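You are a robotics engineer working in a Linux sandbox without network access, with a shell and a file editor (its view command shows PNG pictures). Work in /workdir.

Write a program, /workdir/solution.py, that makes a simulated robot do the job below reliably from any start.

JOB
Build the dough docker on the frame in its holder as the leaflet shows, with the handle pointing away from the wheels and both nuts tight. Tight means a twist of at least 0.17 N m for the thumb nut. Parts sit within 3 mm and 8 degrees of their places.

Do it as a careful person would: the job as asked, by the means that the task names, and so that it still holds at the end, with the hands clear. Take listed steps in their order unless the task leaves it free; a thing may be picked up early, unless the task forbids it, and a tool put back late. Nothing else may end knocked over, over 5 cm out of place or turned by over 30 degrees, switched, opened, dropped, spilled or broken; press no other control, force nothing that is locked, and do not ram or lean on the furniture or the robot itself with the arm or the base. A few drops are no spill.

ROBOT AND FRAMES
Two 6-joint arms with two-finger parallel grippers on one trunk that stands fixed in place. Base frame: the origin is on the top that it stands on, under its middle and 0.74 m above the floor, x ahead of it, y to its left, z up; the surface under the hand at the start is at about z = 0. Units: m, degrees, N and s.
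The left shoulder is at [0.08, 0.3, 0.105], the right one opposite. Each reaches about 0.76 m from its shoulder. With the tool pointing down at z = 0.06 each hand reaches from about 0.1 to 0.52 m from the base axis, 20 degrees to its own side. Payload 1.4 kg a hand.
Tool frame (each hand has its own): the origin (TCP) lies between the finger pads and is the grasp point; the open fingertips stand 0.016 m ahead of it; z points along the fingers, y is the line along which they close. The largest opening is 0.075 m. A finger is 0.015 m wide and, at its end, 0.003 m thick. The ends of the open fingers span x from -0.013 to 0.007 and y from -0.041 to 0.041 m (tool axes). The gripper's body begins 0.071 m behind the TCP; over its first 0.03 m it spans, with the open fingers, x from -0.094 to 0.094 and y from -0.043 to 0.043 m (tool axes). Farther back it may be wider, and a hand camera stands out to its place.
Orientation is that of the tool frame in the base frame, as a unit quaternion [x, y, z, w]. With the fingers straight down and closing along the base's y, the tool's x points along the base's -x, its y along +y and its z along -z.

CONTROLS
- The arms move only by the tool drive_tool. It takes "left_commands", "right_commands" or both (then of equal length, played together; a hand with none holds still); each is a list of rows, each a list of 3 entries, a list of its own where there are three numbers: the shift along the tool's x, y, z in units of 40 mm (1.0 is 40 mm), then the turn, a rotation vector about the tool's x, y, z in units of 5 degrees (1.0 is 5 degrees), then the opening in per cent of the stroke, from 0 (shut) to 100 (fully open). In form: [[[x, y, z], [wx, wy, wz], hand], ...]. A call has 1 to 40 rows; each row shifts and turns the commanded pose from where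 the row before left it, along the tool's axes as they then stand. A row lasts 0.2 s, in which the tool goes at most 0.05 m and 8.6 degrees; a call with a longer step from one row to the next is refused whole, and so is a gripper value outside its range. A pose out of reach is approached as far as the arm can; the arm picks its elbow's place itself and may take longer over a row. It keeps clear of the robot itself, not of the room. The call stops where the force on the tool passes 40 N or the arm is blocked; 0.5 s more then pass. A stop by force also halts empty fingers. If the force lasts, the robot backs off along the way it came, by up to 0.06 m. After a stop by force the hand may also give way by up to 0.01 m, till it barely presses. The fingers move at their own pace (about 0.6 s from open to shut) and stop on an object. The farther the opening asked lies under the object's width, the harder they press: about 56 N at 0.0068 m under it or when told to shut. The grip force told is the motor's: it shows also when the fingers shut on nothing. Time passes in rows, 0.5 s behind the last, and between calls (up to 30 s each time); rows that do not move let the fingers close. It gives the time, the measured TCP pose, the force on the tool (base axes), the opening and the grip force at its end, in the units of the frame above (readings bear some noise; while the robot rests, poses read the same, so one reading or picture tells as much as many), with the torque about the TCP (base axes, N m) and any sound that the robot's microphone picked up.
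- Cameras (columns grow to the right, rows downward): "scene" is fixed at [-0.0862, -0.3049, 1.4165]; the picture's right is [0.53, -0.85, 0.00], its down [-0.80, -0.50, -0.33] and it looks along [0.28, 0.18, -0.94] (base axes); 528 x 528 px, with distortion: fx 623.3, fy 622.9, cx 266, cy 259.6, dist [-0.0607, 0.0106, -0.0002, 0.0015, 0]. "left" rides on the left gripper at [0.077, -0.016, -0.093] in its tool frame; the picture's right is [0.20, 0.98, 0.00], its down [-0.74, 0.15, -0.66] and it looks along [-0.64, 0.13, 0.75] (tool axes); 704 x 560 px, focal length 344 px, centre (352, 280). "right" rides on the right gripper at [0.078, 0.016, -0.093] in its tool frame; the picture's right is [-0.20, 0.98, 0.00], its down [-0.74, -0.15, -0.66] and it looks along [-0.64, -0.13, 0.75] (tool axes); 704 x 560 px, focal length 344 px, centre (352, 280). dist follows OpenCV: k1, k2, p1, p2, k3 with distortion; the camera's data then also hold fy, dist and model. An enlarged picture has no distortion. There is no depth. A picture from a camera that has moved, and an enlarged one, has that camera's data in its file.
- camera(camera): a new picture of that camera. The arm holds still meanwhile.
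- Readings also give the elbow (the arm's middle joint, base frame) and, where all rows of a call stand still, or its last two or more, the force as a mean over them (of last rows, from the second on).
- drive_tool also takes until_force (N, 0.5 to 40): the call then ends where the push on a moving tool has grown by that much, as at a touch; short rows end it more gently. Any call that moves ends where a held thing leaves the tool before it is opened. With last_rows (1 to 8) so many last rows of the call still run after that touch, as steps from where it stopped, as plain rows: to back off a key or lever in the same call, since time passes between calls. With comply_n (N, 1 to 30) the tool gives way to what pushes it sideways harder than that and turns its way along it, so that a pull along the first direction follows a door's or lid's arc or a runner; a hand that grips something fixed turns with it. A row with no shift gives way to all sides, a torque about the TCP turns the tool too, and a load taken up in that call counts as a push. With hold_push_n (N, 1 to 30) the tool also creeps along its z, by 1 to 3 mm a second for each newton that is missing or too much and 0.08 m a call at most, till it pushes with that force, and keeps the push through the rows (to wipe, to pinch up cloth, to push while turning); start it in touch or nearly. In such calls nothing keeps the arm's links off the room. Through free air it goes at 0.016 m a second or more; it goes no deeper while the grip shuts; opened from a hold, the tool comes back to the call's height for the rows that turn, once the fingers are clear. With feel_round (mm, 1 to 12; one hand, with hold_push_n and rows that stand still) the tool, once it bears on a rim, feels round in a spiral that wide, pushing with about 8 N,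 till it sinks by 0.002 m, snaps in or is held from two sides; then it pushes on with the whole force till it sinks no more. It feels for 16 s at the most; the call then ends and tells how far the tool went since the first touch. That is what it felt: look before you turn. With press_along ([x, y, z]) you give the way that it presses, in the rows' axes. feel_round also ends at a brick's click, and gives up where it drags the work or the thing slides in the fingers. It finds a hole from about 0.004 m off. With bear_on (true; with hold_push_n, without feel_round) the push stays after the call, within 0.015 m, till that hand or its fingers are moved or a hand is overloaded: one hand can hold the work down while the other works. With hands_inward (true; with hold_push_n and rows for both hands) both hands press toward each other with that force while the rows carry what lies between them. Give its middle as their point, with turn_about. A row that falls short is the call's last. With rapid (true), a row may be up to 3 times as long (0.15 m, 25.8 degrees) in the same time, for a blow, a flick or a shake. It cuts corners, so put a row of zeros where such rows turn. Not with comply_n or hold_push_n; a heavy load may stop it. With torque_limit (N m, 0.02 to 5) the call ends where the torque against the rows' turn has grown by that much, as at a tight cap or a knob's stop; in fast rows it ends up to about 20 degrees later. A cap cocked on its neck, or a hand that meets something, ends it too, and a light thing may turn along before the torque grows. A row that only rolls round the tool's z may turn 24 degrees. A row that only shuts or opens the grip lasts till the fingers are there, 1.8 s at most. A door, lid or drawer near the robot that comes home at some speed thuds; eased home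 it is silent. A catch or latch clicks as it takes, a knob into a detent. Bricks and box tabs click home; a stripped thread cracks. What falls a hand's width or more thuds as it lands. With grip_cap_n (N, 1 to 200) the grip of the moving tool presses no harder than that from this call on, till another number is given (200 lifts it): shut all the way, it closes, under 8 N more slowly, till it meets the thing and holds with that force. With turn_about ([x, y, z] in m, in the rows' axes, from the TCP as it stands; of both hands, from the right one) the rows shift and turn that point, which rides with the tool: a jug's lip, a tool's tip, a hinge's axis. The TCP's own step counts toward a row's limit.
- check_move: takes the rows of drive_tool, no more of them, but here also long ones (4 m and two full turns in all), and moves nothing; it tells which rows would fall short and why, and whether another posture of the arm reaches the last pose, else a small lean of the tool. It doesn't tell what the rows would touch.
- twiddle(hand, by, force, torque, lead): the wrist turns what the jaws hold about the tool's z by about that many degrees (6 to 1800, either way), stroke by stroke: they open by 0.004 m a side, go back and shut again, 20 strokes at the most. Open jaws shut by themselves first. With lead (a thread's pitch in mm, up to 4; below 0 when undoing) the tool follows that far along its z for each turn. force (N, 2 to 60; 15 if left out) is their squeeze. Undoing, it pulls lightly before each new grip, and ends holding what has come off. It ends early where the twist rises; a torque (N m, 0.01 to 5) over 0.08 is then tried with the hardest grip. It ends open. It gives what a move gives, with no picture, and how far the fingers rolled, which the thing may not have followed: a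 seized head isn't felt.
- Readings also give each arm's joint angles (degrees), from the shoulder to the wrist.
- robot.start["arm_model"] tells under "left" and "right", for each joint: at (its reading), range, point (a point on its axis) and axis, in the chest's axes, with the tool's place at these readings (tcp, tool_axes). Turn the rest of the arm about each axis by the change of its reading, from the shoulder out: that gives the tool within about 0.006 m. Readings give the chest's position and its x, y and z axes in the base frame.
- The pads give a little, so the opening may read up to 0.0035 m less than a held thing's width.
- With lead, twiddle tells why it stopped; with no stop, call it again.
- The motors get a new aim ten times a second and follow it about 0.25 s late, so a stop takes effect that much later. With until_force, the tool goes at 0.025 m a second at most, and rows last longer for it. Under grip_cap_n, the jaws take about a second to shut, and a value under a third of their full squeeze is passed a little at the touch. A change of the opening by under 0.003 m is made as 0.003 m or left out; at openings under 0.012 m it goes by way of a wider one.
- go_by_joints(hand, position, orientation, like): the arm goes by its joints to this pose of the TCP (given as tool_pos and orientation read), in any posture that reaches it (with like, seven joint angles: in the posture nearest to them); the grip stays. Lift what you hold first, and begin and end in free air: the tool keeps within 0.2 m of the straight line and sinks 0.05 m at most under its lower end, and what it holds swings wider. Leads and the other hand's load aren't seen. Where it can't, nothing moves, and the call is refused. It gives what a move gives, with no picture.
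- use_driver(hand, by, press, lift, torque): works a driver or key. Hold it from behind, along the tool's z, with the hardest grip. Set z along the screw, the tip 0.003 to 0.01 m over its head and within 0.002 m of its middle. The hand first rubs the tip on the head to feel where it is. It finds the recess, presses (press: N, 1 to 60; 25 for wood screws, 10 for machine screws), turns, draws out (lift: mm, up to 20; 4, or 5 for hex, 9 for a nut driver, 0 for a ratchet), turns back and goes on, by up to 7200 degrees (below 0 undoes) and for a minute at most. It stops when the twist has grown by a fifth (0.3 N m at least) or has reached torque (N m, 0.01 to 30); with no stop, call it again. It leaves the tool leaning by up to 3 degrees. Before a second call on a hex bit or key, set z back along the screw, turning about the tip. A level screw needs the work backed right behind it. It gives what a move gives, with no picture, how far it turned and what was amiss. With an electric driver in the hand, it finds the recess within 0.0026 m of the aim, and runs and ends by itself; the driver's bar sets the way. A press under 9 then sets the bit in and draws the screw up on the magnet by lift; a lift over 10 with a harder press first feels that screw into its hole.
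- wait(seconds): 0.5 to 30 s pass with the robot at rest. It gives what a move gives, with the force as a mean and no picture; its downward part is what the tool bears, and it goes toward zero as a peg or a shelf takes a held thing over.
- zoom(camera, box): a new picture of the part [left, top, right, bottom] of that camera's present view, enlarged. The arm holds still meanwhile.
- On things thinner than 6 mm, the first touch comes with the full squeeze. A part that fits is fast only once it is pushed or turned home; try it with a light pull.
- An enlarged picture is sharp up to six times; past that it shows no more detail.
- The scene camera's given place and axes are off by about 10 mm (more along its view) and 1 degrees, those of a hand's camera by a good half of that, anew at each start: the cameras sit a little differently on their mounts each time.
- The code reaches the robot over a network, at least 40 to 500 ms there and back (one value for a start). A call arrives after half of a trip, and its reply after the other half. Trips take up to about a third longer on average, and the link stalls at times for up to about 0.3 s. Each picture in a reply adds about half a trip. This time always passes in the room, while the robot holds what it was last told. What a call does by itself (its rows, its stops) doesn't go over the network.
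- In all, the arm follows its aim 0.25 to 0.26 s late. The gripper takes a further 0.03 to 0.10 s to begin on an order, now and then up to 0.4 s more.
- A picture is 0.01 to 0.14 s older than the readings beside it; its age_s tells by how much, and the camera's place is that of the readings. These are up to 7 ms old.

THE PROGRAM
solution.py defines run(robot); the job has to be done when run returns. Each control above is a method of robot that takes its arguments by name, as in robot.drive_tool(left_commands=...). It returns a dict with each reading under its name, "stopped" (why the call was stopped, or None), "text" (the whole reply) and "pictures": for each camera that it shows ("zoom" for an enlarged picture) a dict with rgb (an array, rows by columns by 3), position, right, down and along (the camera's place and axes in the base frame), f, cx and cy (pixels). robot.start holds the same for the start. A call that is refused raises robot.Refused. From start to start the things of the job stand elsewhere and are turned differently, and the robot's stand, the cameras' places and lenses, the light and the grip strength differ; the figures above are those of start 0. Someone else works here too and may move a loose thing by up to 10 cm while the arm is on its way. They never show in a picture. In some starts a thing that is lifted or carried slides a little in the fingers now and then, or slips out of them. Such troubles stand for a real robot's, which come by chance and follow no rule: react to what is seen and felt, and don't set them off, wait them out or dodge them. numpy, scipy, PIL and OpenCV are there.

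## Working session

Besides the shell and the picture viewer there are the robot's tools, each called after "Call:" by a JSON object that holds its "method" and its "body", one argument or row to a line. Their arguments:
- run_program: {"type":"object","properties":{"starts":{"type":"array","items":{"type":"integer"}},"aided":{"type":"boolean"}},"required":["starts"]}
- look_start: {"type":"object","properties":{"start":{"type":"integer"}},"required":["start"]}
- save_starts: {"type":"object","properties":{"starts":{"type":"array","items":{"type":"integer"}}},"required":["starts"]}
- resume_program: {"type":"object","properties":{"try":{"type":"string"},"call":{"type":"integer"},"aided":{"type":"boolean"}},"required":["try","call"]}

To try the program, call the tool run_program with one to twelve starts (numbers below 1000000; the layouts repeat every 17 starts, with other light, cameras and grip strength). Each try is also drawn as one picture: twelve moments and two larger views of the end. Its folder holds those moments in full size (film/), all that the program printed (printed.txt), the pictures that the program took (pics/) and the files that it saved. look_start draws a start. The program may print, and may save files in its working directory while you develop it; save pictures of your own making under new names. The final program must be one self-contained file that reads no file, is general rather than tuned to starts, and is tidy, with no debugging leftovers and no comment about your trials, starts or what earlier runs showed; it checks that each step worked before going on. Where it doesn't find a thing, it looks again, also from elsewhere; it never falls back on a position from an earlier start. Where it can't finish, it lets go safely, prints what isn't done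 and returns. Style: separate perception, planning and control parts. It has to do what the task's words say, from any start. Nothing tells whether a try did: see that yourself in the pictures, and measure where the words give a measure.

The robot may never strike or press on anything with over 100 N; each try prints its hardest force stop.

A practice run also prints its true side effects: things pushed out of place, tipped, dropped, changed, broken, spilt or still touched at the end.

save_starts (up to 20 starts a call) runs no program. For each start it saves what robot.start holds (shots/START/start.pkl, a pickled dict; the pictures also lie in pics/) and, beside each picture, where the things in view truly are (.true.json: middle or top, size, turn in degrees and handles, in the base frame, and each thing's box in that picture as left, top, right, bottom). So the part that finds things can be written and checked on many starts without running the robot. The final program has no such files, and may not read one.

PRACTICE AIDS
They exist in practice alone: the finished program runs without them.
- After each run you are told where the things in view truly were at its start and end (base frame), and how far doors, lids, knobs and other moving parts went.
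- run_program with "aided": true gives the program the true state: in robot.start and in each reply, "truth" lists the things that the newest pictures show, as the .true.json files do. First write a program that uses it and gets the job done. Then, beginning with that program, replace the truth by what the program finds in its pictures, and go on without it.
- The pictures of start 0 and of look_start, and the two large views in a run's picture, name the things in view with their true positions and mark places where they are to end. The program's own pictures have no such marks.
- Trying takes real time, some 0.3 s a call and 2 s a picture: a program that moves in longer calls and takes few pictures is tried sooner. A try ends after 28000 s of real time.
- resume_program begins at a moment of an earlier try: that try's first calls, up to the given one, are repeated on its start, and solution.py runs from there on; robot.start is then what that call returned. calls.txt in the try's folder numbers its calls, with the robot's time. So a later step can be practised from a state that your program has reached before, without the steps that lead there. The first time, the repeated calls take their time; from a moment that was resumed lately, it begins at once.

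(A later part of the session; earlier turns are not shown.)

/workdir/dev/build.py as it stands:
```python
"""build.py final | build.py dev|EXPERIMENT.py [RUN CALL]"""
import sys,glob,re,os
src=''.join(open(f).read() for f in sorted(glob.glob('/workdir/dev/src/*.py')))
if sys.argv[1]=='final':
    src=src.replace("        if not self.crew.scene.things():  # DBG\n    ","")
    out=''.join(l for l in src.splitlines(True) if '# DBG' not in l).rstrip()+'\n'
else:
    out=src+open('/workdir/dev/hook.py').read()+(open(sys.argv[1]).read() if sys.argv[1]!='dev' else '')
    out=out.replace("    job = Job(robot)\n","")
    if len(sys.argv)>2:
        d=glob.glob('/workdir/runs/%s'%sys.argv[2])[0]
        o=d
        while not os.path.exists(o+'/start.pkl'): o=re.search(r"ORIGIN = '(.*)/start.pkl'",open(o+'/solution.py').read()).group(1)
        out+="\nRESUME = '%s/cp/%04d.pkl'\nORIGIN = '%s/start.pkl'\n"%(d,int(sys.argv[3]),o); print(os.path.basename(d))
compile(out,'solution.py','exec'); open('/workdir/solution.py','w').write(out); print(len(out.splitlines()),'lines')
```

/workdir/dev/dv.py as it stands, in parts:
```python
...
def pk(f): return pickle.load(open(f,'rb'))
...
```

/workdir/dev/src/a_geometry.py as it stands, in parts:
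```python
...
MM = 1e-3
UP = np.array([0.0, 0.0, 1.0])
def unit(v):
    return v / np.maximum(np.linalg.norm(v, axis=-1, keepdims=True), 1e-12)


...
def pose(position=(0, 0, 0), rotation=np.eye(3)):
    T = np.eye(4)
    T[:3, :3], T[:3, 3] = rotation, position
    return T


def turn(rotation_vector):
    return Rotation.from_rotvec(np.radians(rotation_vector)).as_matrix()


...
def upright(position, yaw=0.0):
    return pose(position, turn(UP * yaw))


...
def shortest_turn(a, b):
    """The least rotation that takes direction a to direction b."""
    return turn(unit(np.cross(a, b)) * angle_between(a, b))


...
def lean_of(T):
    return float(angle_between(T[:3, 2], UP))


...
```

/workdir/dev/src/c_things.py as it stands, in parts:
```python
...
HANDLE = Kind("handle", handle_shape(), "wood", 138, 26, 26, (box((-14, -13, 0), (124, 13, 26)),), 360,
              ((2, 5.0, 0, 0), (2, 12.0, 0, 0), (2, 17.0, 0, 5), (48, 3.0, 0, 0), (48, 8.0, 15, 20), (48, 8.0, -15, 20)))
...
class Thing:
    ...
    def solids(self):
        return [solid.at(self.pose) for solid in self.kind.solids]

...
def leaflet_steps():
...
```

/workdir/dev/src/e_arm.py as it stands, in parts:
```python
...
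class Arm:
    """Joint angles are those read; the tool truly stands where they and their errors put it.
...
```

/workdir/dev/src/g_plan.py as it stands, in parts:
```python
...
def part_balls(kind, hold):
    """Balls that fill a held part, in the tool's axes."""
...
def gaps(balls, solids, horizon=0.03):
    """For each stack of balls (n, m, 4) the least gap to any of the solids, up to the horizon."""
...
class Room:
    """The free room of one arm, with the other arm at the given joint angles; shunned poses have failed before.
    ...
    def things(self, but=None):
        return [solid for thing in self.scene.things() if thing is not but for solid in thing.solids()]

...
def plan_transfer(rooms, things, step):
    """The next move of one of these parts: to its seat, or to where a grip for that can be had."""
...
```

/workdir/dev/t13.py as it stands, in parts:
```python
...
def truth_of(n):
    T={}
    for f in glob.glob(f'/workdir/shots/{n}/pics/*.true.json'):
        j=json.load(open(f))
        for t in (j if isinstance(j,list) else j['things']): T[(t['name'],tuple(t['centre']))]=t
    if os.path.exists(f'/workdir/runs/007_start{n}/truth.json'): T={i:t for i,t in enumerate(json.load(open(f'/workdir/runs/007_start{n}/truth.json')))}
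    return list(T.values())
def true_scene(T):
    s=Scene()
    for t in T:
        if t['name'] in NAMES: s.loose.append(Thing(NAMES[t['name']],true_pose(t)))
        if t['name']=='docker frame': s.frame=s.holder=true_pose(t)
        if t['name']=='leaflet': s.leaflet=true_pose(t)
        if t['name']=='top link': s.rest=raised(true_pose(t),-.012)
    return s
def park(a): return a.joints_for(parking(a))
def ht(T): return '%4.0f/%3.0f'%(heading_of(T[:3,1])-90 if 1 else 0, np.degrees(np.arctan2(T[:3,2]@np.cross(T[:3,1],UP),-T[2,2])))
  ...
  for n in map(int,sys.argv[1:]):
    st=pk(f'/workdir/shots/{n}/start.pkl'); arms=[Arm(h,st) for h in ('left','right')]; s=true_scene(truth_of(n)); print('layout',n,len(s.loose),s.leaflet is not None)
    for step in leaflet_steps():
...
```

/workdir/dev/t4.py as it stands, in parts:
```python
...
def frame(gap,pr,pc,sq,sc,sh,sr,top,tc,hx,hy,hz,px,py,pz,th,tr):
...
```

```bash
cd /workdir/dev && export OMP_NUM_THREADS=1 && cat > t41.py <<'E'
from t13 import *
np.set_printoptions(precision=1,linewidth=220,suppress=True)
rng=np.random.default_rng(0)
for n in map(int,sys.argv[1:]):
    st=pk(f'/workdir/shots/{n}/start.pkl'); arms=[Arm(h,st) for h in ('left','right')]; steps=leaflet_steps()
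    for idx,lies in ((10,('rolled',)),(13,('upside','side')),(9,('side',)),(1,('side',))):
      for lie in lies:
        for trial in range(2):
            s=true_scene(truth_of(n))
            if s.leaflet is None: s.leaflet=s.frame@upright((0,0,0),90)@pose((.14,-.03,0))
            for step in steps[:idx]:
                c=[x for x in s.loose if x.kind is step.kind]
                if c: s.loose.remove(c[0])
                s.mounted.append(Thing(step.kind,s.frame@step.seat))
            step=steps[idx]; k=step.kind
            for x in [x for x in s.loose if x.kind is k]: s.loose.remove(x)
            while True:
                spot=np.array([rng.uniform(.22,.42),rng.uniform(-.3,.3),0])
                L={'rolled':pose(UP*13*MM,turn([90,0,0])),'side':pose(UP*k.width/2*MM,turn([90,0,0])),'upside':pose(UP*k.height*MM,turn([180,0,0]))}[lie]
                T=upright(spot,rng.uniform(0,360))@L
                r=Room(arms[0],s,arms[1],park(arms[1]))
                if gaps(part_balls(k,T)[None],r.fixed+r.things())[0]>.012: break
            th=Thing(k,T); s.loose.append(th); o='layout %d %s %s at %s:'%(n,k.name,lie,spot[:2]*1e3)
            for hop in range(5):
                t=time.time(); rooms=[Room(a,s,b,park(b)) for a,b in (arms,arms[::-1])]
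                p=plan_transfer(rooms,[th],step)
                if p is None: o+=' NONE'; break
                o+=' | %s %s c%.0f %.0fs'%(p.arm.side[0],ht(p.pick).replace(' ',''),p.cost,time.time()-t)
                if p.stop is None: o+=' MOUNT'; break
                o+=' ->lean %.0f'%lean_of(p.stop)
                stop=p.stop
                if 5<lean_of(stop):
                    # tips over to the nearest face
                    if k is HANDLE:
                        R=stop[:3,:3]; ax=np.argmax(np.abs(R[2])); v=R[:,ax]*np.sign(R[2,ax]); R2=shortest_turn(v,UP)@R
                        mid=Thing(k,stop).middle*(1,1,0)+UP*13*MM; stop=pose(mid-R2@k.solids[0].pose[:3,3],R2)
                    else:
                        R=stop[:3,:3]; v=np.cross(np.cross(R[:,2],UP),R[:,2]); R2=shortest_turn(unit(v),UP)@R
                        mid=Thing(k,stop).middle*(1,1,0)+UP*11.8*MM; stop=pose(mid-R2@k.solids[0].pose[:3,3],R2)
                th.pose=stop
            print(o,flush=True)
E
python t41.py 0 13
```

```text
layout 0 handle rolled at [223.3 188. ]: | l -31/10 c9 3s ->lean 156 | r 30/40 c3 0s MOUNT
layout 0 handle rolled at [341.3 137.7]: | l 16/10 c9 3s ->lean 156 | r -0/35 c4 0s MOUNT
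layout 0 thumb nut upside at [407.  189.5]: | r 51/45 c5 1s ->lean 95 | r -180/-30 c11 1s MOUNT
layout 0 thumb nut upside at [ 391.5 -279.8]: | r 3/45 c5 1s ->lean 95 | r -180/-30 c11 0s MOUNT
layout 0 thumb nut side at [255.1 217.9]: | l -255/-35 c7 0s MOUNT
layout 0 thumb nut side at [279.9 -46.4]: | r -80/-35 c9 0s MOUNT
layout 0 sleeve side at [244.9 102.4]: | r -37/-35 c3 1s MOUNT
layout 0 sleeve side at [343.1 -69.8]: | r -91/-30 c7 1s MOUNT
layout 0 spacer ring side at [357.7 -66.6]: | r -221/-35 c3 0s MOUNT
layout 0 spacer ring side at [364.3  15.2]: | l -158/-30 c4 0s MOUNT
layout 13 handle rolled at [291.6  42.9]: | l -64/10 c9 2s ->lean 156 | r -0/30 c7 2s ->lean 0 | l -90/40 c1 0s MOUNT
layout 13 handle rolled at [338.9 -97.3]: | r -39/10 c10 3s ->lean 24 | r -30/25 c8 2s ->lean 0 | l -90/40 c1 0s MOUNT
layout 13 thumb nut upside at [ 398.1 -163.7]: | r 24/45 c5 1s ->lean 95 | r -180/-30 c11 1s MOUNT
layout 13 thumb nut upside at [236.8 199.6]: | r 83/45 c5 1s ->lean 95 | r -180/-30 c11 1s MOUNT
layout 13 thumb nut side at [267.9 225.9]: | l -69/-30 c7 0s MOUNT
layout 13 thumb nut side at [ 287.2 -209.8]: | r 72/-30 c8 0s MOUNT
layout 13 sleeve side at [ 379.3 -161.6]: | r -251/-35 c3 0s MOUNT
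layout 13 sleeve side at [ 300.9 -180.9]: | r -237/-35 c3 0s MOUNT
layout 13 spacer ring side at [259.9 265.3]: | l 41/-35 c2 0s MOUNT
layout 13 spacer ring side at [241.1  77.5]: | l -116/-30 c3 0s MOUNT
```

```bash
cd /workdir/dev && export OMP_NUM_THREADS=1 && python build.py dev && for d in /workdir/runs/01[678]*; do echo $d $(tail -1 $d/log.txt | cut -c1-60); done; df -h /workdir | tail -1; du -sh /workdir/runs
```

```text
2510 lines
/workdir/runs/016_start0 128 196 checkpoint turning 128
/workdir/runs/016_start11 139 220 checkpoint turning 139
/workdir/runs/016_start15 128 240 checkpoint turning 128
/workdir/runs/016_start7 130 212 checkpoint turning 130
/workdir/runs/017_start0
/workdir/runs/017_start15
/workdir/runs/017_start7
/workdir/runs/018_start0 180 470 look 0 0.64 0.52 [-25.9 -0.3 141.2] lean [ 0.1 -
/workdir/runs/018_start11 198 567 look 0 0.18 0.01 [-26.1 -0. 140.2] lean [-0. -0
/workdir/runs/018_start7 ValueError: cannot convert float NaN to integer
/dev/vda        252G  4.1G   78G   5% /
2.6G	/workdir/runs
```

Call:
{"method": "run_program", "body": {
  "starts": [2,5,11,13,15,16],
  "aided": true
}}

```text
start 2: the program ran to its end; ended at 1133 s after 767 calls; force stops 0; side effects: none; picture: runs/023_start2/film.png
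truly, at the start (base frame, m): docker wheel middle [0.209, 0.034, 0.007], turned -1.0 degrees; spacer ring middle [0.138, 0.292, 0.005], turned -110.0 degrees; docker wheel middle [0.48, 0.365, 0.007], turned -99.0 degrees; spacer ring middle [0.398, 0.061, 0.005], turned 18.0 degrees; docker wheel middle [0.348, 0.356, 0.007], turned 142.0 degrees; spacer ring middle [0.211, 0.278, 0.005], turned 140.0 degrees; docker wheel middle [0.338, 0.129, 0.007], turned -152.0 degrees; spacer ring middle [0.292, -0.027, 0.005], turned 66.0 degrees; docker wheel middle [0.128, 0.101, 0.007], turned -113.0 degrees; long sleeve middle [0.454, 0.063, 0.021], turned -34.0 degrees; docker handle middle [0.191, -0.117, 0.013], turned -165.0 degrees; top link middle [0.297, -0.265, 0.016], turned -88.0 degrees; thumb nut middle [0.423, -0.342, 0.009], turned 23.0 degrees; thumb nut middle [0.427, -0.183, 0.009], turned 138.0 degrees; docker frame middle [0.4, -0.06, 0.081], turned -90.0 degrees; leaflet middle [0.637, -0.056, 0.133], turned -89.0 degrees
truly, at the end (base frame, m): docker wheel middle [0.401, -0.034, 0.099], turned -41.0 degrees; spacer ring middle [0.401, -0.034, 0.111], turned 83.0 degrees; docker wheel middle [0.401, -0.034, 0.028], turned -147.0 degrees; spacer ring middle [0.4, -0.034, 0.04], turned 8.0 degrees; docker wheel middle [0.401, -0.034, 0.052], turned 104.0 degrees; spacer ring middle [0.401, -0.034, 0.087], turned 62.0 degrees; docker wheel middle [0.401, -0.034, 0.076], turned -148.0 degrees; spacer ring middle [0.401, -0.034, 0.064], turned 74.0 degrees; docker wheel middle [0.401, -0.034, 0.123], turned -111.0 degrees; long sleeve middle [0.4, -0.086, 0.042], turned 29.0 degrees; long sleeve middle [0.4, -0.086, 0.111], turned -112.0 degrees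; docker handle middle [0.401, -0.142, 0.077], turned -90.0 degrees; top link middle [0.4, -0.06, 0.137], turned -91.0 degrees; thumb nut middle [0.4, -0.034, 0.149], turned 94.0 degrees; thumb nut middle [0.427, -0.183, 0.009], turned 138.0 degrees
spacer ring on the round post, 86 mm up: the right arm fell short
spacer ring on the round post, 86 mm up: no hand can take it where it is thought to lie
thumb nut on the square post, 120 mm up: the thumb nut is not where it was seen
thumb nut on the square post, 120 mm up: the thumb nut is not where it was seen
thumb nut on the square post, 120 mm up: the thumb nut is not where it was seen
Stopped: no thumb nut is to be seen. Not done: thumb nut on the square post, 120 mm up.

start 5: the program ran to its end; ended at 373 s after 381 calls; force stops 0; side effects: none; picture: runs/023_start5/film.png
truly, at the start (base frame, m): docker wheel middle [0.326, 0.272, 0.007], turned 77.0 degrees; spacer ring middle [0.427, 0.12, 0.005], turned 160.0 degrees; docker wheel middle [0.434, 0.492, 0.007], turned 41.0 degrees; spacer ring middle [0.33, 0.177, 0.005], turned 118.0 degrees; docker wheel middle [0.194, 0.418, 0.007], turned 172.0 degrees; spacer ring middle [0.643, 0.263, 0.005], turned 160.0 degrees; docker wheel middle [0.457, 0.224, 0.007], turned -115.0 degrees; spacer ring middle [0.385, 0.215, 0.005], turned -91.0 degrees; docker wheel middle [0.633, 0.367, 0.007], turned 120.0 degrees; long sleeve middle [0.11, -0.19, 0.021], turned -117.0 degrees; long sleeve middle [0.395, -0.045, 0.021], turned 175.0 degrees; docker handle middle [0.435, -0.27, 0.013], turned 102.0 degrees; top link middle [0.343, -0.214, 0.016], turned -90.0 degrees; thumb nut middle [0.522, -0.191, 0.009], turned 60.0 degrees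; thumb nut middle [0.424, -0.426, 0.009], turned 23.0 degrees; docker frame middle [0.45, -0.01, 0.081], turned -90.0 degrees
truly, at the end (base frame, m): docker wheel middle [0.451, 0.016, 0.076], turned 31.0 degrees; spacer ring middle [0.45, 0.016, 0.088], turned 150.0 degrees; docker wheel middle [0.451, 0.016, 0.099], turned -40.0 degrees; docker wheel middle [0.122, 0.354, 0.007], turned 175.0 degrees; spacer ring middle [0.451, 0.016, 0.111], turned 140.0 degrees; docker wheel middle [0.45, 0.016, 0.028], turned -139.0 degrees; spacer ring middle [0.45, 0.016, 0.04], turned -122.0 degrees; docker wheel middle [0.45, 0.016, 0.052], turned 67.0 degrees; long sleeve middle [0.11, -0.19, 0.021], turned -117.0 degrees; long sleeve middle [0.395, -0.045, 0.021], turned 175.0 degrees; docker handle middle [0.435, -0.27, 0.013], turned 102.0 degrees; top link middle [0.343, -0.214, 0.016], turned -90.0 degrees; feed bridge middle [0.23, 0.87, 0.045], turned -93.0 degrees
wheel on the round post, 96 mm up: the wheel is not where it was seen
wheel on the round post, 96 mm up: no hand can take it where it is thought to lie
wheel on the round post, 96 mm up: no hand can take it where it is thought to lie
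wheel on the round post, 96 mm up: no hand can take it where it is thought to lie
wheel on the round post, 96 mm up: no hand can take it where it is thought to lie
wheel on the round post, 96 mm up: no hand can take it where it is thought to lie
Stopped: 6 attempts have failed. Not done: wheel on the round post, 96 mm up; sleeve on the square post, 0 mm up; handle on the square post, 43 mm up; sleeve on the square post, 69 mm up; top link on both studs, 112 mm up; thumb nut on the round post, 120 mm up; thumb nut on the square post, 120 mm up.

start 11: the program ran to its end; ended at 1381 s after 837 calls; force stops 0; side effects: none; picture: runs/023_start11/film.png
truly, at the start (base frame, m): docker wheel middle [0.446, 0.248, 0.007], turned -86.0 degrees; spacer ring middle [0.456, -0.193, 0.005], turned 97.0 degrees; docker wheel middle [0.271, 0.233, 0.007], turned 141.0 degrees; spacer ring middle [0.419, 0.113, 0.005], turned 143.0 degrees; docker wheel middle [0.125, 0.072, 0.007], turned 54.0 degrees; spacer ring middle [0.322, -0.007, 0.005], turned -146.0 degrees; docker wheel middle [0.339, 0.162, 0.007], turned -95.0 degrees; spacer ring middle [0.229, 0.148, 0.005], turned -43.0 degrees; docker wheel middle [0.239, -0.06, 0.007], turned -112.0 degrees; long sleeve middle [0.711, -0.201, 0.021], turned -121.0 degrees; long sleeve middle [0.458, -0.295, 0.021], turned -173.0 degrees; docker handle middle [0.368, -0.101, 0.013], turned 109.0 degrees; top link middle [0.541, -0.265, 0.016], turned -45.0 degrees; thumb nut middle [0.632, -0.239, 0.009], turned 42.0 degrees; thumb nut middle [0.675, -0.426, 0.009], turned 45.0 degrees; docker frame middle [0.467, -0.042, 0.081], turned -45.0 degrees
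truly, at the end (base frame, m): docker wheel middle [0.448, -0.024, 0.099], turned -107.0 degrees; spacer ring middle [0.448, -0.024, 0.087], turned 112.0 degrees; docker wheel middle [0.448, -0.025, 0.028], turned 108.0 degrees; spacer ring middle [0.448, -0.024, 0.064], turned 128.0 degrees; docker wheel middle [0.448, -0.024, 0.076], turned -1.0 degrees; spacer ring middle [0.448, -0.024, 0.111], turned -132.0 degrees; docker wheel middle [0.448, -0.024, 0.052], turned -107.0 degrees; spacer ring middle [0.449, -0.024, 0.04], turned -77.0 degrees; docker wheel middle [0.448, -0.024, 0.123], turned -144.0 degrees; long sleeve middle [0.485, -0.06, 0.111], turned -107.0 degrees; long sleeve middle [0.485, -0.061, 0.042], turned -98.0 degrees; docker handle middle [0.525, -0.1, 0.077], turned -44.0 degrees; top link middle [0.467, -0.043, 0.137], turned 135.0 degrees; thumb nut middle [0.485, -0.061, 0.149], turned 85.0 degrees; thumb nut middle [0.448, -0.024, 0.149], turned 127.0 degrees
The dough docker is built, and both nuts are tight.

start 13: the program ran to its end; ended at 492 s after 424 calls; force stops 0; side effects: none; picture: runs/023_start13/film.png
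truly, at the start (base frame, m): docker wheel middle [0.234, 0.101, 0.007], turned -137.0 degrees; spacer ring middle [0.504, 0.031, 0.005], turned 84.0 degrees; docker wheel middle [0.412, -0.243, 0.007], turned 112.0 degrees; spacer ring middle [0.368, 0.199, 0.005], turned -166.0 degrees; docker wheel middle [0.13, 0.039, 0.007], turned -46.0 degrees; spacer ring middle [0.132, 0.164, 0.005], turned -54.0 degrees; docker wheel middle [0.331, -0.155, 0.007], turned -152.0 degrees; spacer ring middle [0.2, 0.202, 0.005], turned -117.0 degrees; docker wheel middle [0.419, 0.12, 0.007], turned -62.0 degrees; long sleeve middle [0.353, 0.015, 0.021], turned -25.0 degrees; long sleeve middle [0.382, -0.111, 0.021], turned 4.0 degrees; docker handle middle [0.669, -0.461, 0.013], turned -69.0 degrees; top link middle [0.534, -0.264, 0.016], turned -41.0 degrees; thumb nut middle [0.391, -0.32, 0.009], turned -55.0 degrees; thumb nut middle [0.564, -0.156, 0.009], turned -68.0 degrees; docker frame middle [0.467, -0.042, 0.081], turned -45.0 degrees
truly, at the end (base frame, m): docker wheel middle [0.448, -0.024, 0.076], turned 179.0 degrees; docker wheel middle [0.448, -0.024, 0.099], turned 143.0 degrees; docker wheel middle [0.448, -0.024, 0.123], turned -109.0 degrees; spacer ring middle [0.448, -0.024, 0.111], turned -58.0 degrees; docker wheel middle [0.448, -0.024, 0.052], turned -145.0 degrees; spacer ring middle [0.448, -0.023, 0.087], turned -82.0 degrees; docker wheel middle [0.448, -0.023, 0.028], turned -71.0 degrees; long sleeve middle [0.485, -0.06, 0.042], turned 5.0 degrees; long sleeve middle [0.382, -0.111, 0.021], turned 4.0 degrees; docker handle middle [0.669, -0.461, 0.013], turned -69.0 degrees; top link middle [0.534, -0.264, 0.016], turned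 -41.0 degrees; thumb nut middle [0.391, -0.32, 0.009], turned -55.0 degrees; thumb nut middle [0.564, -0.156, 0.009], turned -68.0 degrees; steel roller middle [-0.194, 0.592, 0.026], turned -135.0 degrees; white roller middle [-0.25, 0.546, 0.026], turned -134.0 degrees
handle on the square post, 43 mm up: no hand can take it where it is thought to lie
handle on the square post, 43 mm up: no hand can take it where it is thought to lie
handle on the square post, 43 mm up: no hand can take it where it is thought to lie
handle on the square post, 43 mm up: no hand can take it where it is thought to lie
handle on the square post, 43 mm up: no hand can take it where it is thought to lie
handle on the square post, 43 mm up: no hand can take it where it is thought to lie
Stopped: 6 attempts have failed. Not done: handle on the square post, 43 mm up; sleeve on the square post, 69 mm up; top link on both studs, 112 mm up; thumb nut on the round post, 120 mm up; thumb nut on the square post, 120 mm up.

start 15: the program ran to its end; ended at 2294 s after 1055 calls; force stops 1, the hardest at 40 N; side effects: none; picture: runs/023_start15/film.png
truly, at the start (base frame, m): docker wheel middle [0.513, 0.299, 0.007], turned -109.0 degrees; spacer ring middle [0.411, -0.09, 0.005], turned -76.0 degrees; docker wheel middle [0.17, 0.218, 0.007], turned 180.0 degrees; spacer ring middle [0.521, 0.233, 0.005], turned 122.0 degrees; docker wheel middle [0.23, 0.121, 0.007], turned 172.0 degrees; spacer ring middle [0.47, 0.218, 0.005], turned 34.0 degrees; docker wheel middle [0.351, 0.034, 0.007], turned 3.0 degrees; spacer ring middle [0.175, 0.398, 0.005], turned -102.0 degrees; docker wheel middle [0.327, 0.569, 0.007], turned -78.0 degrees; long sleeve middle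 [0.424, -0.225, 0.021], turned -98.0 degrees; long sleeve middle [0.18, -0.139, 0.021], turned -26.0 degrees; docker handle middle [0.5, -0.095, 0.013], turned 132.0 degrees; top link middle [0.345, -0.12, 0.016], turned -90.0 degrees; thumb nut middle [0.534, -0.215, 0.009], turned -71.0 degrees; thumb nut middle [0.269, -0.175, 0.009], turned -146.0 degrees; docker frame middle [0.45, 0.09, 0.081], turned -90.0 degrees
truly, at the end (base frame, m): docker wheel middle [0.45, 0.116, 0.028], turned -128.0 degrees; spacer ring middle [0.45, 0.116, 0.064], turned -57.0 degrees; docker wheel middle [0.45, 0.116, 0.123], turned 159.0 degrees; spacer ring middle [0.45, 0.116, 0.087], turned 106.0 degrees; docker wheel middle [0.45, 0.116, 0.076], turned -164.0 degrees; spacer ring middle [0.45, 0.116, 0.04], turned 25.0 degrees; docker wheel middle [0.45, 0.116, 0.052], turned 16.0 degrees; spacer ring middle [0.45, 0.116, 0.111], turned 169.0 degrees; docker wheel middle [0.45, 0.116, 0.099], turned -164.0 degrees; long sleeve middle [0.45, 0.064, 0.042], turned -48.0 degrees; long sleeve middle [0.45, 0.065, 0.111], turned 34.0 degrees; docker handle middle [0.451, 0.008, 0.077], turned -90.0 degrees; top link middle [0.45, 0.09, 0.137], turned -90.0 degrees; thumb nut middle [0.45, 0.064, 0.149], turned 67.0 degrees; thumb nut middle [0.45, 0.116, 0.149], turned -77.0 degrees
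handle on the square post, 43 mm up: no grip is found that can seat it
handle on the square post, 43 mm up: no grip is found that can seat it
handle on the square post, 43 mm up: no grip is found that can seat it
handle on the square post, 43 mm up: no grip is found that can seat it
handle on the square post, 43 mm up: no grip is found that can seat it
thumb nut on the square post, 120 mm up: stopped in row 6 (right hand): the force on the tool passed its limit at 40 N (the readings are from after the stop); the commanded pose is now the measured one
The dough docker is built, and both nuts are tight.

start 16: the program ran to its end; ended at 863 s after 663 calls; force stops 0; side effects: none; picture: runs/023_start16/film.png
truly, at the start (base frame, m): docker wheel middle [0.411, 0.103, 0.007], turned -111.0 degrees; spacer ring middle [0.37, 0.463, 0.005], turned 73.0 degrees; docker wheel middle [0.291, -0.011, 0.007], turned 101.0 degrees; spacer ring middle [0.452, 0.198, 0.005], turned -149.0 degrees; docker wheel middle [0.315, 0.322, 0.007], turned 75.0 degrees; spacer ring middle [0.341, -0.093, 0.005], turned 142.0 degrees; docker wheel middle [0.355, 0.201, 0.007], turned 126.0 degrees; spacer ring middle [0.157, 0.141, 0.005], turned -34.0 degrees; docker wheel middle [0.583, 0.374, 0.007], turned 102.0 degrees; long sleeve middle [0.417, -0.183, 0.021], turned 177.0 degrees; long sleeve middle [0.408, -0.128, 0.021], turned 20.0 degrees; docker handle middle [0.528, -0.033, 0.013], turned 88.0 degrees; top link middle [0.347, -0.213, 0.016], turned -86.0 degrees; thumb nut middle [0.198, -0.335, 0.009], turned 140.0 degrees; thumb nut middle [0.353, -0.356, 0.009], turned 162.0 degrees; docker frame middle [0.45, -0.01, 0.081], turned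 -90.0 degrees
truly, at the end (base frame, m): docker wheel middle [0.45, 0.016, 0.076], turned -112.0 degrees; spacer ring middle [0.449, 0.016, 0.087], turned 3.0 degrees; docker wheel middle [0.45, 0.016, 0.099], turned 104.0 degrees; docker wheel middle [0.449, 0.016, 0.052], turned 33.0 degrees; spacer ring middle [0.45, 0.016, 0.04], turned 154.0 degrees; docker wheel middle [0.449, 0.017, 0.028], turned 104.0 degrees; spacer ring middle [0.45, 0.017, 0.111], turned 16.0 degrees; docker wheel middle [0.449, 0.017, 0.123], turned 68.0 degrees; long sleeve middle [0.45, -0.035, 0.042], turned -142.0 degrees; long sleeve middle [0.45, -0.036, 0.112], turned 29.0 degrees; docker handle middle [0.45, -0.092, 0.075], turned -90.0 degrees; top link middle [0.45, -0.01, 0.137], turned -90.0 degrees; thumb nut middle [0.198, -0.335, 0.009], turned 140.0 degrees; thumb nut middle [0.45, 0.016, 0.155], turned -97.0 degrees
spacer ring on the round post, 14 mm up: the fingers did not close on the spacer ring
handle on the square post, 43 mm up: no grip is found that can seat it
thumb nut on the round post, 120 mm up: the right arm cannot reach that far
thumb nut on the round post, 120 mm up: there is no way to the frame
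thumb nut on the round post, 120 mm up: there is no way to the frame
thumb nut on the round post, 120 mm up: there is no way to the frame
thumb nut on the round post, 120 mm up: there is no way to the frame
thumb nut on the round post, 120 mm up: there is no way to the frame
Stopped: the thumb nut is on its post, but not home. Not done: thumb nut on the round post, 120 mm up; thumb nut on the square post, 120 mm up.
```

```bash
cd /workdir/runs; for d in 023_*; do echo $d $(tail -1 $d/log.txt | cut -c1-80); done; ls 023_start2; grep -v '  > ' 023_start2/log.txt | grep -n -E "PLAN|SETBACK|glance|found|sight |twin|checkpoint" | tail -60 | cut -c1-200
```

```text
023_start11 837 1380 END real 4064 cpu 147
023_start13 424 492 END real 811 cpu 95
023_start15 1055 2294 END real 4985 cpu 247
023_start16 663 863 END real 1530 cpu 114
023_start2 767 1133 END real 2727 cpu 135
023_start5 381 373 END real 613 cpu 53
calls.txt
cp
dbg
film
film.png
log.txt
pics
printed.txt
solution.py
start.pkl
453: 499   627 checkpoint step 499 real 1095 cpu 77
454: 499   627 PLAN top link on both studs, 112 mm up left [ 0.3 -0.3] -88/45 2.2 True
455: 502   630 sight top link 0.75 [ 1.  -1.   2.7] est-true [ 1.4 -2.1  2.7] yaw -0.5 true tilt 0 est 0.0
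458: 505   633 sight top link 0.79 [-0.  -0.7 -0.6] est-true [ 1.4 -2.9  2.1] yaw -0.5 true tilt 0 est 0.0
480: 529   665 checkpoint step 529 real 1166 cpu 83
481: 529   665 PLAN thumb nut on the round post, 120 mm up right [ 0.4 -0.3] -10/40 4.1 True
482: 534   674 twin 0.22
483: 534   674 sight thumb nut 0.54 [-4.   2.5  2.3] est-true [-4.6  1.9  1.8] yaw 0.0 true tilt 0 est 0.0
484: 536   676 twin 0.32
485: 536   676 sight thumb nut 0.53 [-0.7  0.1  0.1] est-true [-5.3  2.   2. ] yaw 0.0 true tilt 0 est 0.0
488: 539   679 sight thumb nut 0.54 [ 4.9 -1.9 -3. ] est-true [-0.4  0.1 -1.1] yaw 0.0 true tilt 0 est 0.0
527: 574   729 checkpoint fasten 574 real 1409 cpu 95
568: 652   966 checkpoint step 652 real 2527 cpu 111
569: 652   966 PLAN thumb nut on the square post, 120 mm up right [ 0.4 -0.2] 0/-5 13.8 False
570: 652   966 PLAN thumb nut on the square post, 120 mm up right [ 0.4 -0.2] -10/-10 15.4 False
571: 655   973 twin 0.09
572: 655   973 sight thumb nut 0.1 [19.2 11.3  3.6] est-true [22.4 11.3  3.1] yaw -0.0 true tilt 0 est 0.0
573: 655   973 SETBACK the thumb nut is not where it was seen
574: 658   977 glance right [ 0.4 -0.3  0.2] 35/15 1
575: 658   977 found thumb nut 0.67 [ 426.7 -184. ] 0 est-true [-0.3 -1.  -0.5] yaw -0.0 true tilt 0 est 0.0
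576: 658   977 PLAN thumb nut on the square post, 120 mm up right [ 0.4 -0.2] -10/-10 17.5 False
577: 661   982 twin 0.1
578: 661   982 sight thumb nut 0.12 [22.5 13.1 13.3] est-true [22.1 12.1 12.8] yaw -0.0 true tilt 0 est 0.0
579: 661   982 SETBACK the thumb nut is not where it was seen
580: 664   987 glance right [ 0.3 -0.2  0.2] 55/0 1
581: 664   987 found thumb nut 0.61 [ 428.1 -182.7] 0 est-true [ 1.1  0.3 -0.5] yaw 0.0 true tilt 0 est 0.0
582: 664   987 PLAN thumb nut on the square post, 120 mm up right [ 0.4 -0.2] -10/-10 16.6 False
583: 667   993 twin 0.09
584: 667   993 sight thumb nut 0.13 [21.8 11.   7.6] est-true [22.8 11.3  7.1] yaw 0.0 true tilt 0 est 0.0
585: 667   993 SETBACK the thumb nut is not where it was seen
586: 670   998 glance right [ 0.3 -0.2  0.2] 55/0 1
587: 673  1001 glance right [ 0.4 -0.3  0.2] 35/15 1
588: 676  1005 glance right [ 0.2 -0.2  0.1] -15/0 1
589: 679  1010 glance right [ 0.4 -0.2  0.2] 90/15 1
590: 682  1015 glance right [ 0.3 -0.2  0.2] -15/0 1
591: 685  1019 glance right [ 0.3 -0.1  0.2] 40/15 1
592: 688  1022 glance right [ 0.2 -0.2  0.1] 75/0 1
593: 691  1026 glance right [ 0.4 -0.2  0.2] 20/15 1
594: 694  1029 glance right [ 0.4 -0.2  0.2] 55/15 1
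595: 697  1033 glance right [ 0.3 -0.4  0.2] 15/0 1
596: 702  1041 glance left [0.2 0.4 0.1] 5/0 1
597: 705  1044 glance left [0.4 0.4 0.2] 20/15 1
598: 710  1052 glance right [ 0.5 -0.3  0.2] 35/25 1
599: 713  1056 glance right [ 0.3 -0.1  0.2] 75/0 1
600: 716  1061 glance right [ 0.3 -0.1  0.2] -30/0 1
601: 719  1064 glance right [ 0.3 -0.1  0.2] 5/0 1
602: 722  1069 glance right [ 0.3 -0.1  0.2] 110/0 1
603: 725  1075 glance right [ 0.3 -0.2  0.2] -50/0 1
604: 728  1080 glance right [ 0.3 -0.3  0.2] 35/0 1
605: 731  1084 glance right [ 0.2 -0.2  0.1] -30/0 1
606: 734  1089 glance right [ 0.2 -0.2  0.1] 90/0 1
607: 737  1092 glance right [ 0.3 -0.2  0.2] 90/0 1
608: 740  1095 glance right [ 0.3 -0.1  0.2] 75/15 1
609: 743  1098 glance right [ 0.5 -0.2  0.2] 55/25 1
610: 746  1101 glance right [ 0.2 -0.2  0.1] 20/0 1
611: 749  1103 glance right [ 0.2 -0.2  0.1] 5/0 1
612: 752  1106 glance right [ 0.2 -0.1  0.1] 60/0 1
613: 757  1117 glance left [0.4 0.2 0.2] -20/15 1
614: 760  1120 glance left [0.4 0.  0.2] -75/25 1
615: 765  1130 glance right [ 0.2 -0.5  0.2] -130/0 1
```

```bash
cd /workdir/runs; grep -v '  > ' 023_start16/log.txt | awk '$1>=380' | grep -v -E "settle|refusal|  down |  frame |fused|watch" | cut -c1-190 | head -120
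```

```text
 380   442 held 0.75 236 [ 0. -0. -0.] [ 0.1  0.  -0. ] est-true [ 0.6  1.  -0.8] yaw -0.0 true tilt 1 est 0.4
 380   442 frame 0.54 1150 [ 27.1  -0.1 153. ] lean [-0.4  0.3] est-true [-0.4  0.4  0.3] yaw -0.2 true tilt 0 est 0.3
 385   447 held 0.75 235 [-0. -0.  0.] [ 0.   0.1 -0. ] est-true [ 0.6  0.3 -0.5] yaw 0.0 true tilt 0 est 0.1
 385   447 frame 0.51 1267 [ 26.3  -0.1 137.8] lean [-0.3 -0.1] est-true [-0.4  0.  -0.1] yaw -0.2 true tilt 0 est 0.4
 385   447 EDGE 150.0 None 137.84 [-0.1 -0.1  0.6]
 388   450 held 0.75 235 [-0. -0.  0.] [ 0.1 -0.  -0. ] est-true [ 0.9  0.7 -0.6] yaw -0.0 true tilt 0 est 0.5
 388   450 frame 0.52 1331 [ 24.9   0.  126.8] lean [-0.1 -0.1] est-true [-0.1  0.3 -0.2] yaw -0.0 true tilt 0 est 0.6
 388   450 EDGE 133.0 None 126.85 [-0.1 -0.3 -0.6]
 389   452 down 104 [-0.7 -0.2 -0.1] [2.6, -0.3, 1.2] sleeve [450 -36 125] y-142 t0 | frame [450 -10  81] y-90 t0
 390   454 down 80 [-0.3  0.1  0.5] [2.0, 0.3, 1.7] sleeve [449 -36 101] y-142 t0 | frame [450 -10  81] y-90 t0
 391   455 down 57 [ 0.1 -0.2 -0.4] [1.6, 1.4, 1.6] sleeve [449 -36  79] y-142 t0 | frame [450 -10  81] y-90 t0
 392   457 down 34 [-0.2 -1.6 -0.1] [3.4, 1.6, 2.0] sleeve [450 -36  56] y-142 t0 | frame [450 -10  81] y-90 t0
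 394   458 POST 0.75 226 0.49 [26.3  0.  21.7] lean [-0.2 -0.3] seat 21.0
 395   461 checkpoint step 395 real 753 cpu 52
 395   461 PLAN handle on the square post, 43 mm up right [ 0.5 -0.1] 88/40 9.8 False
 398   467 twin 0.69
 398   467 sight handle 0.72 [ 1.2 -1.8 -1.2] est-true [ 0.8 -1.7 -1.2] yaw -0.6 true tilt 0 est 0.0
 400   469 sight handle 0.66 [-0.3  0.1  0.1] est-true [ 0.6 -1.7 -1.1] yaw -0.7 true tilt 0 est 0.0
 402   472 gripped 24.6 22.4
 404   473 held 0.59 338 [ 1.1 -0.2  1.5] [-0.3  0.3 -0.2] est-true [ 0.5 -0.4 -0.7] yaw 0.3 true tilt 0 est 0.4
 407   479 held 0.6 339 [-0.2  0.   0.1] [0.3 0.1 0. ] est-true [ 0.3 -0.4  0.3] yaw -0.7 true tilt 0 est 0.4
 411   485 PLAN handle on the square post, 43 mm up left [0.3 0.2] 0/45 2.4 True
 416   496 twin 0.73
 416   496 sight handle 0.73 [-2.3 13.  14.4] est-true [-2.1 -0.1  1.4] yaw -0.1 true tilt 0 est 90.0
 416   496 PLAN handle on the square post, 43 mm up left [0.3 0.2] 1/10 9.1 False
 419   502 twin 0.72
 419   502 sight handle 0.74 [ 2.2  1.3 -0.2] est-true [0.  1.  1.2] yaw -0.3 true tilt 0 est 90.0
 422   505 sight handle 0.71 [ 0.3 -0.4 -1.7] est-true [ 0.4  0.7 -0.6] yaw -0.2 true tilt 0 est 90.0
 424   508 gripped 25.4 24.4
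 426   510 held 0.64 266 [-0.2  1.  -0.3] [-1.2 -0.1 -1.5] est-true [ 0.1  0.2 -0.1] yaw 0.7 true tilt 1 est 88.9
 429   516 held 0.69 292 [ 0.8 -0.8 -0.4] [ 1.  -0.3  0.5] est-true [ 0.3 -4.4  3.6] yaw 1.5 true tilt 66 est 155.9
 437   527 glance left [0.2 0.  0.2] -95/15 1
 437   527 found handle 0.77 [182.  -96.9] 90 est-true [ 3.  -3.9  0. ] yaw -0.2 true tilt 90 est 90.0
 437   527 PLAN handle on the square post, 43 mm up right [ 0.2 -0.1] 28/10 9.0 False
 442   542 twin 0.57
 442   542 sight handle 0.69 [-2.3  4.5  1.7] est-true [0.7 0.5 1.7] yaw -0.1 true tilt 90 est 90.0
 444   544 twin 0.59
 444   544 sight handle 0.69 [-0.5  0.4  0.4] est-true [0.2 0.7 2.1] yaw 0.0 true tilt 90 est 90.0
 447   547 sight handle 0.66 [ 1.3  0.1 -1.6] est-true [1.6 0.6 0.5] yaw 0.3 true tilt 90 est 90.0
 451   552 gripped 25.7 24.7
 453   553 held 0.61 270 [ 0.3 -0.6 -0.5] [-0.5  0.1 -0.4] est-true [ 1.7 -0.3 -0. ] yaw 0.4 true tilt 90 est 89.7
 456   559 held 0.66 251 [ 0.8  1.  -0.1] [ 0.7 -0.4 -0.2] est-true [1.  1.7 1.5] yaw -0.5 true tilt 25 est 25.3
 464   570 glance right [ 0.2 -0.   0.2] 25/15 1
 467   575 glance right [ 0.2 -0.   0.2] 60/15 1
 467   575 found handle 0.72 [299.9  34.8] 0 est-true [0.9 0.8 0. ] yaw 2.1 true tilt 0 est 0.0
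 467   575 PLAN handle on the square post, 43 mm up right [0.3 0. ] -28/35 3.3 True
 470   581 twin 0.78
 470   581 sight handle 0.78 [ -6.9 -13.2  13.5] est-true [1.2 0.3 0.5] yaw 0.5 true tilt 0 est 90.0
 470   581 PLAN handle on the square post, 43 mm up right [ 0.3 -0. ] 150/5 12.0 False
 473   591 twin 0.72
 473   591 sight handle 0.74 [ 1.7 -1.2 -0. ] est-true [ 3.  -0.8  0.5] yaw 0.3 true tilt 0 est 90.0
 475   594 sight handle 0.78 [-0.2  0.4 -0.4] est-true [ 2.7 -0.5  0.1] yaw 0.5 true tilt 0 est 90.0
 477   597 gripped 25.4 24.2
 479   598 held 0.71 289 [ 4.5 -0.5  1.1] [-0.9  1.2  0.3] est-true [ 0.6  1.2 -0.2] yaw 0.7 true tilt 0 est 89.3
 482   605 held 0.61 287 [-0.7  1.4 -0.4] [ 0.2 -0.3 -1.8] est-true [-1.4  3.4  0.1] yaw 1.4 true tilt 65 est 154.8
 490   617 glance right [0.3 0.1 0.2] 60/30 1
 490   617 found handle 0.69 [419.2 215.4] 90 est-true [-1.8  0.4  0. ] yaw 0.3 true tilt 90 est 90.0
 490   617 PLAN handle on the square post, 43 mm up left [0.4 0.3] -33/10 9.0 False
 495   632 twin 0.63
 495   632 sight handle 0.7 [ 4.2 -1.2 -2.1] est-true [ 1.8 -1.4 -2.1] yaw -0.6 true tilt 90 est 90.0
 497   634 twin 0.7
 497   634 sight handle 0.8 [-1.1  0.5  0.8] est-true [ 1.  -0.6 -1.3] yaw -0.2 true tilt 90 est 90.0
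 500   637 sight handle 0.75 [ 0.8  0.8 -0.1] est-true [ 1.7  0.1 -1.4] yaw -0.4 true tilt 90 est 90.0
 501   639 gripped 25.6 24.0
 503   640 held 0.64 350 [-0.5 -0.1 -0.7] [-1.   0.3 -2.1] est-true [ 2.5  0.5 -3.5] yaw 0.9 true tilt 90 est 88.8
 506   647 held 0.67 348 [ 0.7 -0.6 -0.3] [ 1.8  0.1 -0.2] est-true [ 0.8 -7.4  3.9] yaw 2.5 true tilt 156 est 157.1
 514   658 glance left [0.2 0.  0.2] -95/15 1
 514   658 found handle 0.78 [180.3 -93.4] 0 est-true [ 3.3 -3.4  0. ] yaw 0.4 true tilt 180 est 0.0
 514   658 PLAN handle on the square post, 43 mm up right [ 0.2 -0.1] 27/35 2.1 True
 519   670 twin 0.66
 519   670 sight handle 0.7 [-0.   5.1  0.7] est-true [3.2 1.8 0.7] yaw 0.2 true tilt 180 est 0.0
 521   671 twin 0.7
 521   671 sight handle 0.73 [-0.1 -0.2  0.3] est-true [3.1 1.7 1. ] yaw 0.2 true tilt 180 est 0.0
 524   675 sight handle 0.71 [-1.1 -0.4 -0.2] est-true [2.1 1.2 0.8] yaw 0.3 true tilt 180 est 0.0
 528   679 gripped 25.6 22.2
 530   681 held 0.65 295 [0.7 0.2 1.5] [-0.2  0.2  0.2] est-true [1.9 0.7 1.6] yaw 0.5 true tilt 180 est 0.1
 530   681 SETBACK no grip is found that can seat it
 530   681 seat 90/35 1.31
 535   690 held 0.59 297 [ 1.5 -0.1  0.1] [-1.2  0.1 -0.1] est-true [ 1.9 -0.7 -1. ] yaw -0.1 true tilt 179 est 1.3
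 535   690 frame 0.43 365 [ 25.8  -0.2 165.3] lean [-0.5  1.4] est-true [ 2.1 -1.5  0.1] yaw -0.1 true tilt 0 est 0.3
 538   694 held 0.59 297 [ 0.1 -0.   0. ] [-0.6  0.1 -0.4] est-true [ 0.5  0.9 -0.1] yaw 0.0 true tilt 179 est 0.8
 538   694 frame 0.44 466 [ 25.2   1.2 152.7] lean [-0.6  0.5] est-true [ 0.1  0.8 -0.1] yaw -0.8 true tilt 0 est 0.6
 542   698 held 0.56 296 [0.5 0.2 0.2] [ 0.5 -0.2 -0. ] est-true [ 1.   1.  -0.3] yaw 0.4 true tilt 179 est 0.4
 542   698 frame 0.42 474 [ 26.3  -0.1 141.2] lean [-0.3 -1. ] est-true [ 0.4  2.1 -1.4] yaw -0.6 true tilt 0 est 1.0
 543   698 EDGE 150.0 None 139.92 [-0.2 -0.5 -1.3]
 546   702 held 0.53 261 [0.4 0.2 0. ] [ 1.5 -0.2  0.5] est-true [ 1.4 -0.8 -0.8] yaw 0.0 true tilt 179 est 1.2
 546   702 frame 0.39 448 [ 27.5  -0.4 131.5] lean [-0.8 -1.8] est-true [ 0.9  1.3 -1.4] yaw -0.8 true tilt 0 est 0.9
 547   702 EDGE 133.0 None 130.35 [ 0.3  0.4 -4.1]
 549   706 held 0.57 246 [0.1 0.1 0. ] [ 0.2 -0.1  0.9] est-true [ 0.6 -0.8 -1.2] yaw -0.0 true tilt 179 est 1.5
 549   706 frame 0.43 404 [ 27.9  -0.9 139.4] lean [-0.8 -2.2] est-true [ 0.5  1.8 -1.8] yaw -0.7 true tilt 0 est 1.0
 552   708 held 0.58 248 [-0.8  0.  -0.2] [ 0.2 -0.5  1.1] est-true [ 1.7 -0.9 -1.2] yaw 0.4 true tilt 178 est 0.4
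 552   708 frame 0.4 330 [ 26.4  -1.8 138.5] lean [-0.9 -0.2] est-true [ 1.5  1.3 -1.9] yaw -0.2 true tilt 0 est 1.0
 556   713 held 0.58 247 [ 0.2  0.  -0. ] [ 0.3 -0.5  0.3] est-true [ 1.  -0.  -0.7] yaw 0.2 true tilt 178 est 0.4
 556   713 frame 0.4 406 [ 26.5  -0.3 126.9] lean [-1.3 -0.2] est-true [ 1.5  0.4 -0.8] yaw 0.2 true tilt 0 est 1.3
 557   713 EDGE 133.0 None 126.26 [ 0.2 -0.4 -0.6]
 558   716 down 106 [0.3 0.1 0.4] [6.7, 2.3, 1.5] handle [451 -92 117] y-90 t178 | frame [450 -10  81] y-90 t0
 559   718 down 85 [ 0.3 -0.1 -0.5] [5.0, 1.8, 2.0] handle [451 -91  97] y-90 t178 | frame [450 -10  81] y-90 t0
 560   719 down 64 [ 1.2 -1.  -1.8] [2.8, 0.8, 2.2] handle [450 -91  78] y-90 t178 | frame [450 -10  81] y-90 t0
 562   720 POST 0.57 219 0.48 [27.4 -0.1 65.7] lean [ 2.2 -1.9] seat 64.0
 565   728 checkpoint step 565 real 1274 cpu 97
 565   728 PLAN sleeve on the square post, 69 mm up right [ 0.4 -0.1] 20/35 0.1 True
 568   732 sight sleeve 0.88 [-0.  -1.8 -0.3] est-true [ 0.7 -1.3  0.2] yaw 0.0 true tilt 0 est 0.0
 571   735 sight sleeve 0.77 [0.5 0.3 0.2] est-true [ 1.2 -1.   0.3] yaw 0.0 true tilt 0 est 0.0
 572   737 gripped 22.0 21.9
 574   738 held 0.74 193 [-1.  -0.6  0.8] [-0.4  0.1  0. ] est-true [ 0.6 -0.3  0.2] yaw -0.0 true tilt 0 est 0.4
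 574   738 seat 30/35 0.0
 577   742 held 0.68 238 [ 0.7 -0.1 -0.2] [ 0.1 -0.2 -0. ] est-true [ 1.1  1.  -0.5] yaw -0.0 true tilt 0 est 0.3
 577   742 frame 0.53 928 [ 26.4   0.6 167.4] lean [ 0.6 -0. ] est-true [-0.2  0.  -0.1] yaw -0.2 true tilt 0 est 0.3
 579   744 held 0.67 238 [ 0.2  0.  -0.1] [ 0.1 -0.  -0. ] est-true [ 0.5  1.  -0.3] yaw 0.0 true tilt 1 est 0.3
 579   744 frame 0.52 1096 [ 25.6  -0.2 153.4] lean [0.  0.4] est-true [0.2 0.2 0.2] yaw -0.4 true tilt 0 est 0.4
 582   747 held 0.68 238 [-0.1  0.   0. ] [-0.   0.2 -0. ] est-true [ 1.3 -0.9 -0.4] yaw -0.0 true tilt 1 est 0.5
 582   747 frame 0.49 1237 [ 24.4  -0.  137.7] lean [-0.3  0.3] est-true [ 0.8 -0.9 -0.2] yaw -0.4 true tilt 0 est 0.4
 582   747 EDGE 150.0 None 137.67 [-0.5 -0.3  0. ]
 585   751 held 0.69 238 [-0. -0.  0.] [ 0.1 -0.   0. ] est-true [ 1.3 -0.7 -0.7] yaw 0.0 true tilt 0 est 0.2
 585   751 frame 0.49 1366 [ 25.6   0.7 126.3] lean [-0.  -0.2] est-true [ 0.8 -1.1  0. ] yaw -0.1 true tilt 0 est 0.1
 585   751 EDGE 133.0 None 126.27 [-1.3 -0.1 -0. ]
 586   753 down 108 [-0.7 -0.3 -0.4] [4.6, 4.4, 2.9] sleeve [450 -35  42] y-142 t0 | sleeve [450 -36 130] y29 t0 | frame [450 -10  81] y-90 t0
 587   754 down 90 [-1.  -0.3 -0.8] [2.6, 2.1, 1.8] sleeve [450 -35  42] y-142 t0 | sleeve [450 -36 112] y29 t0 | frame [450 -10  81] y-90 t0
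 589   756 POST 0.77 239 0.48 [25.7  0.3 90.6] lean [1.  0.2] seat 90.0
 590   758 checkpoint step 590 real 1336 cpu 101
```

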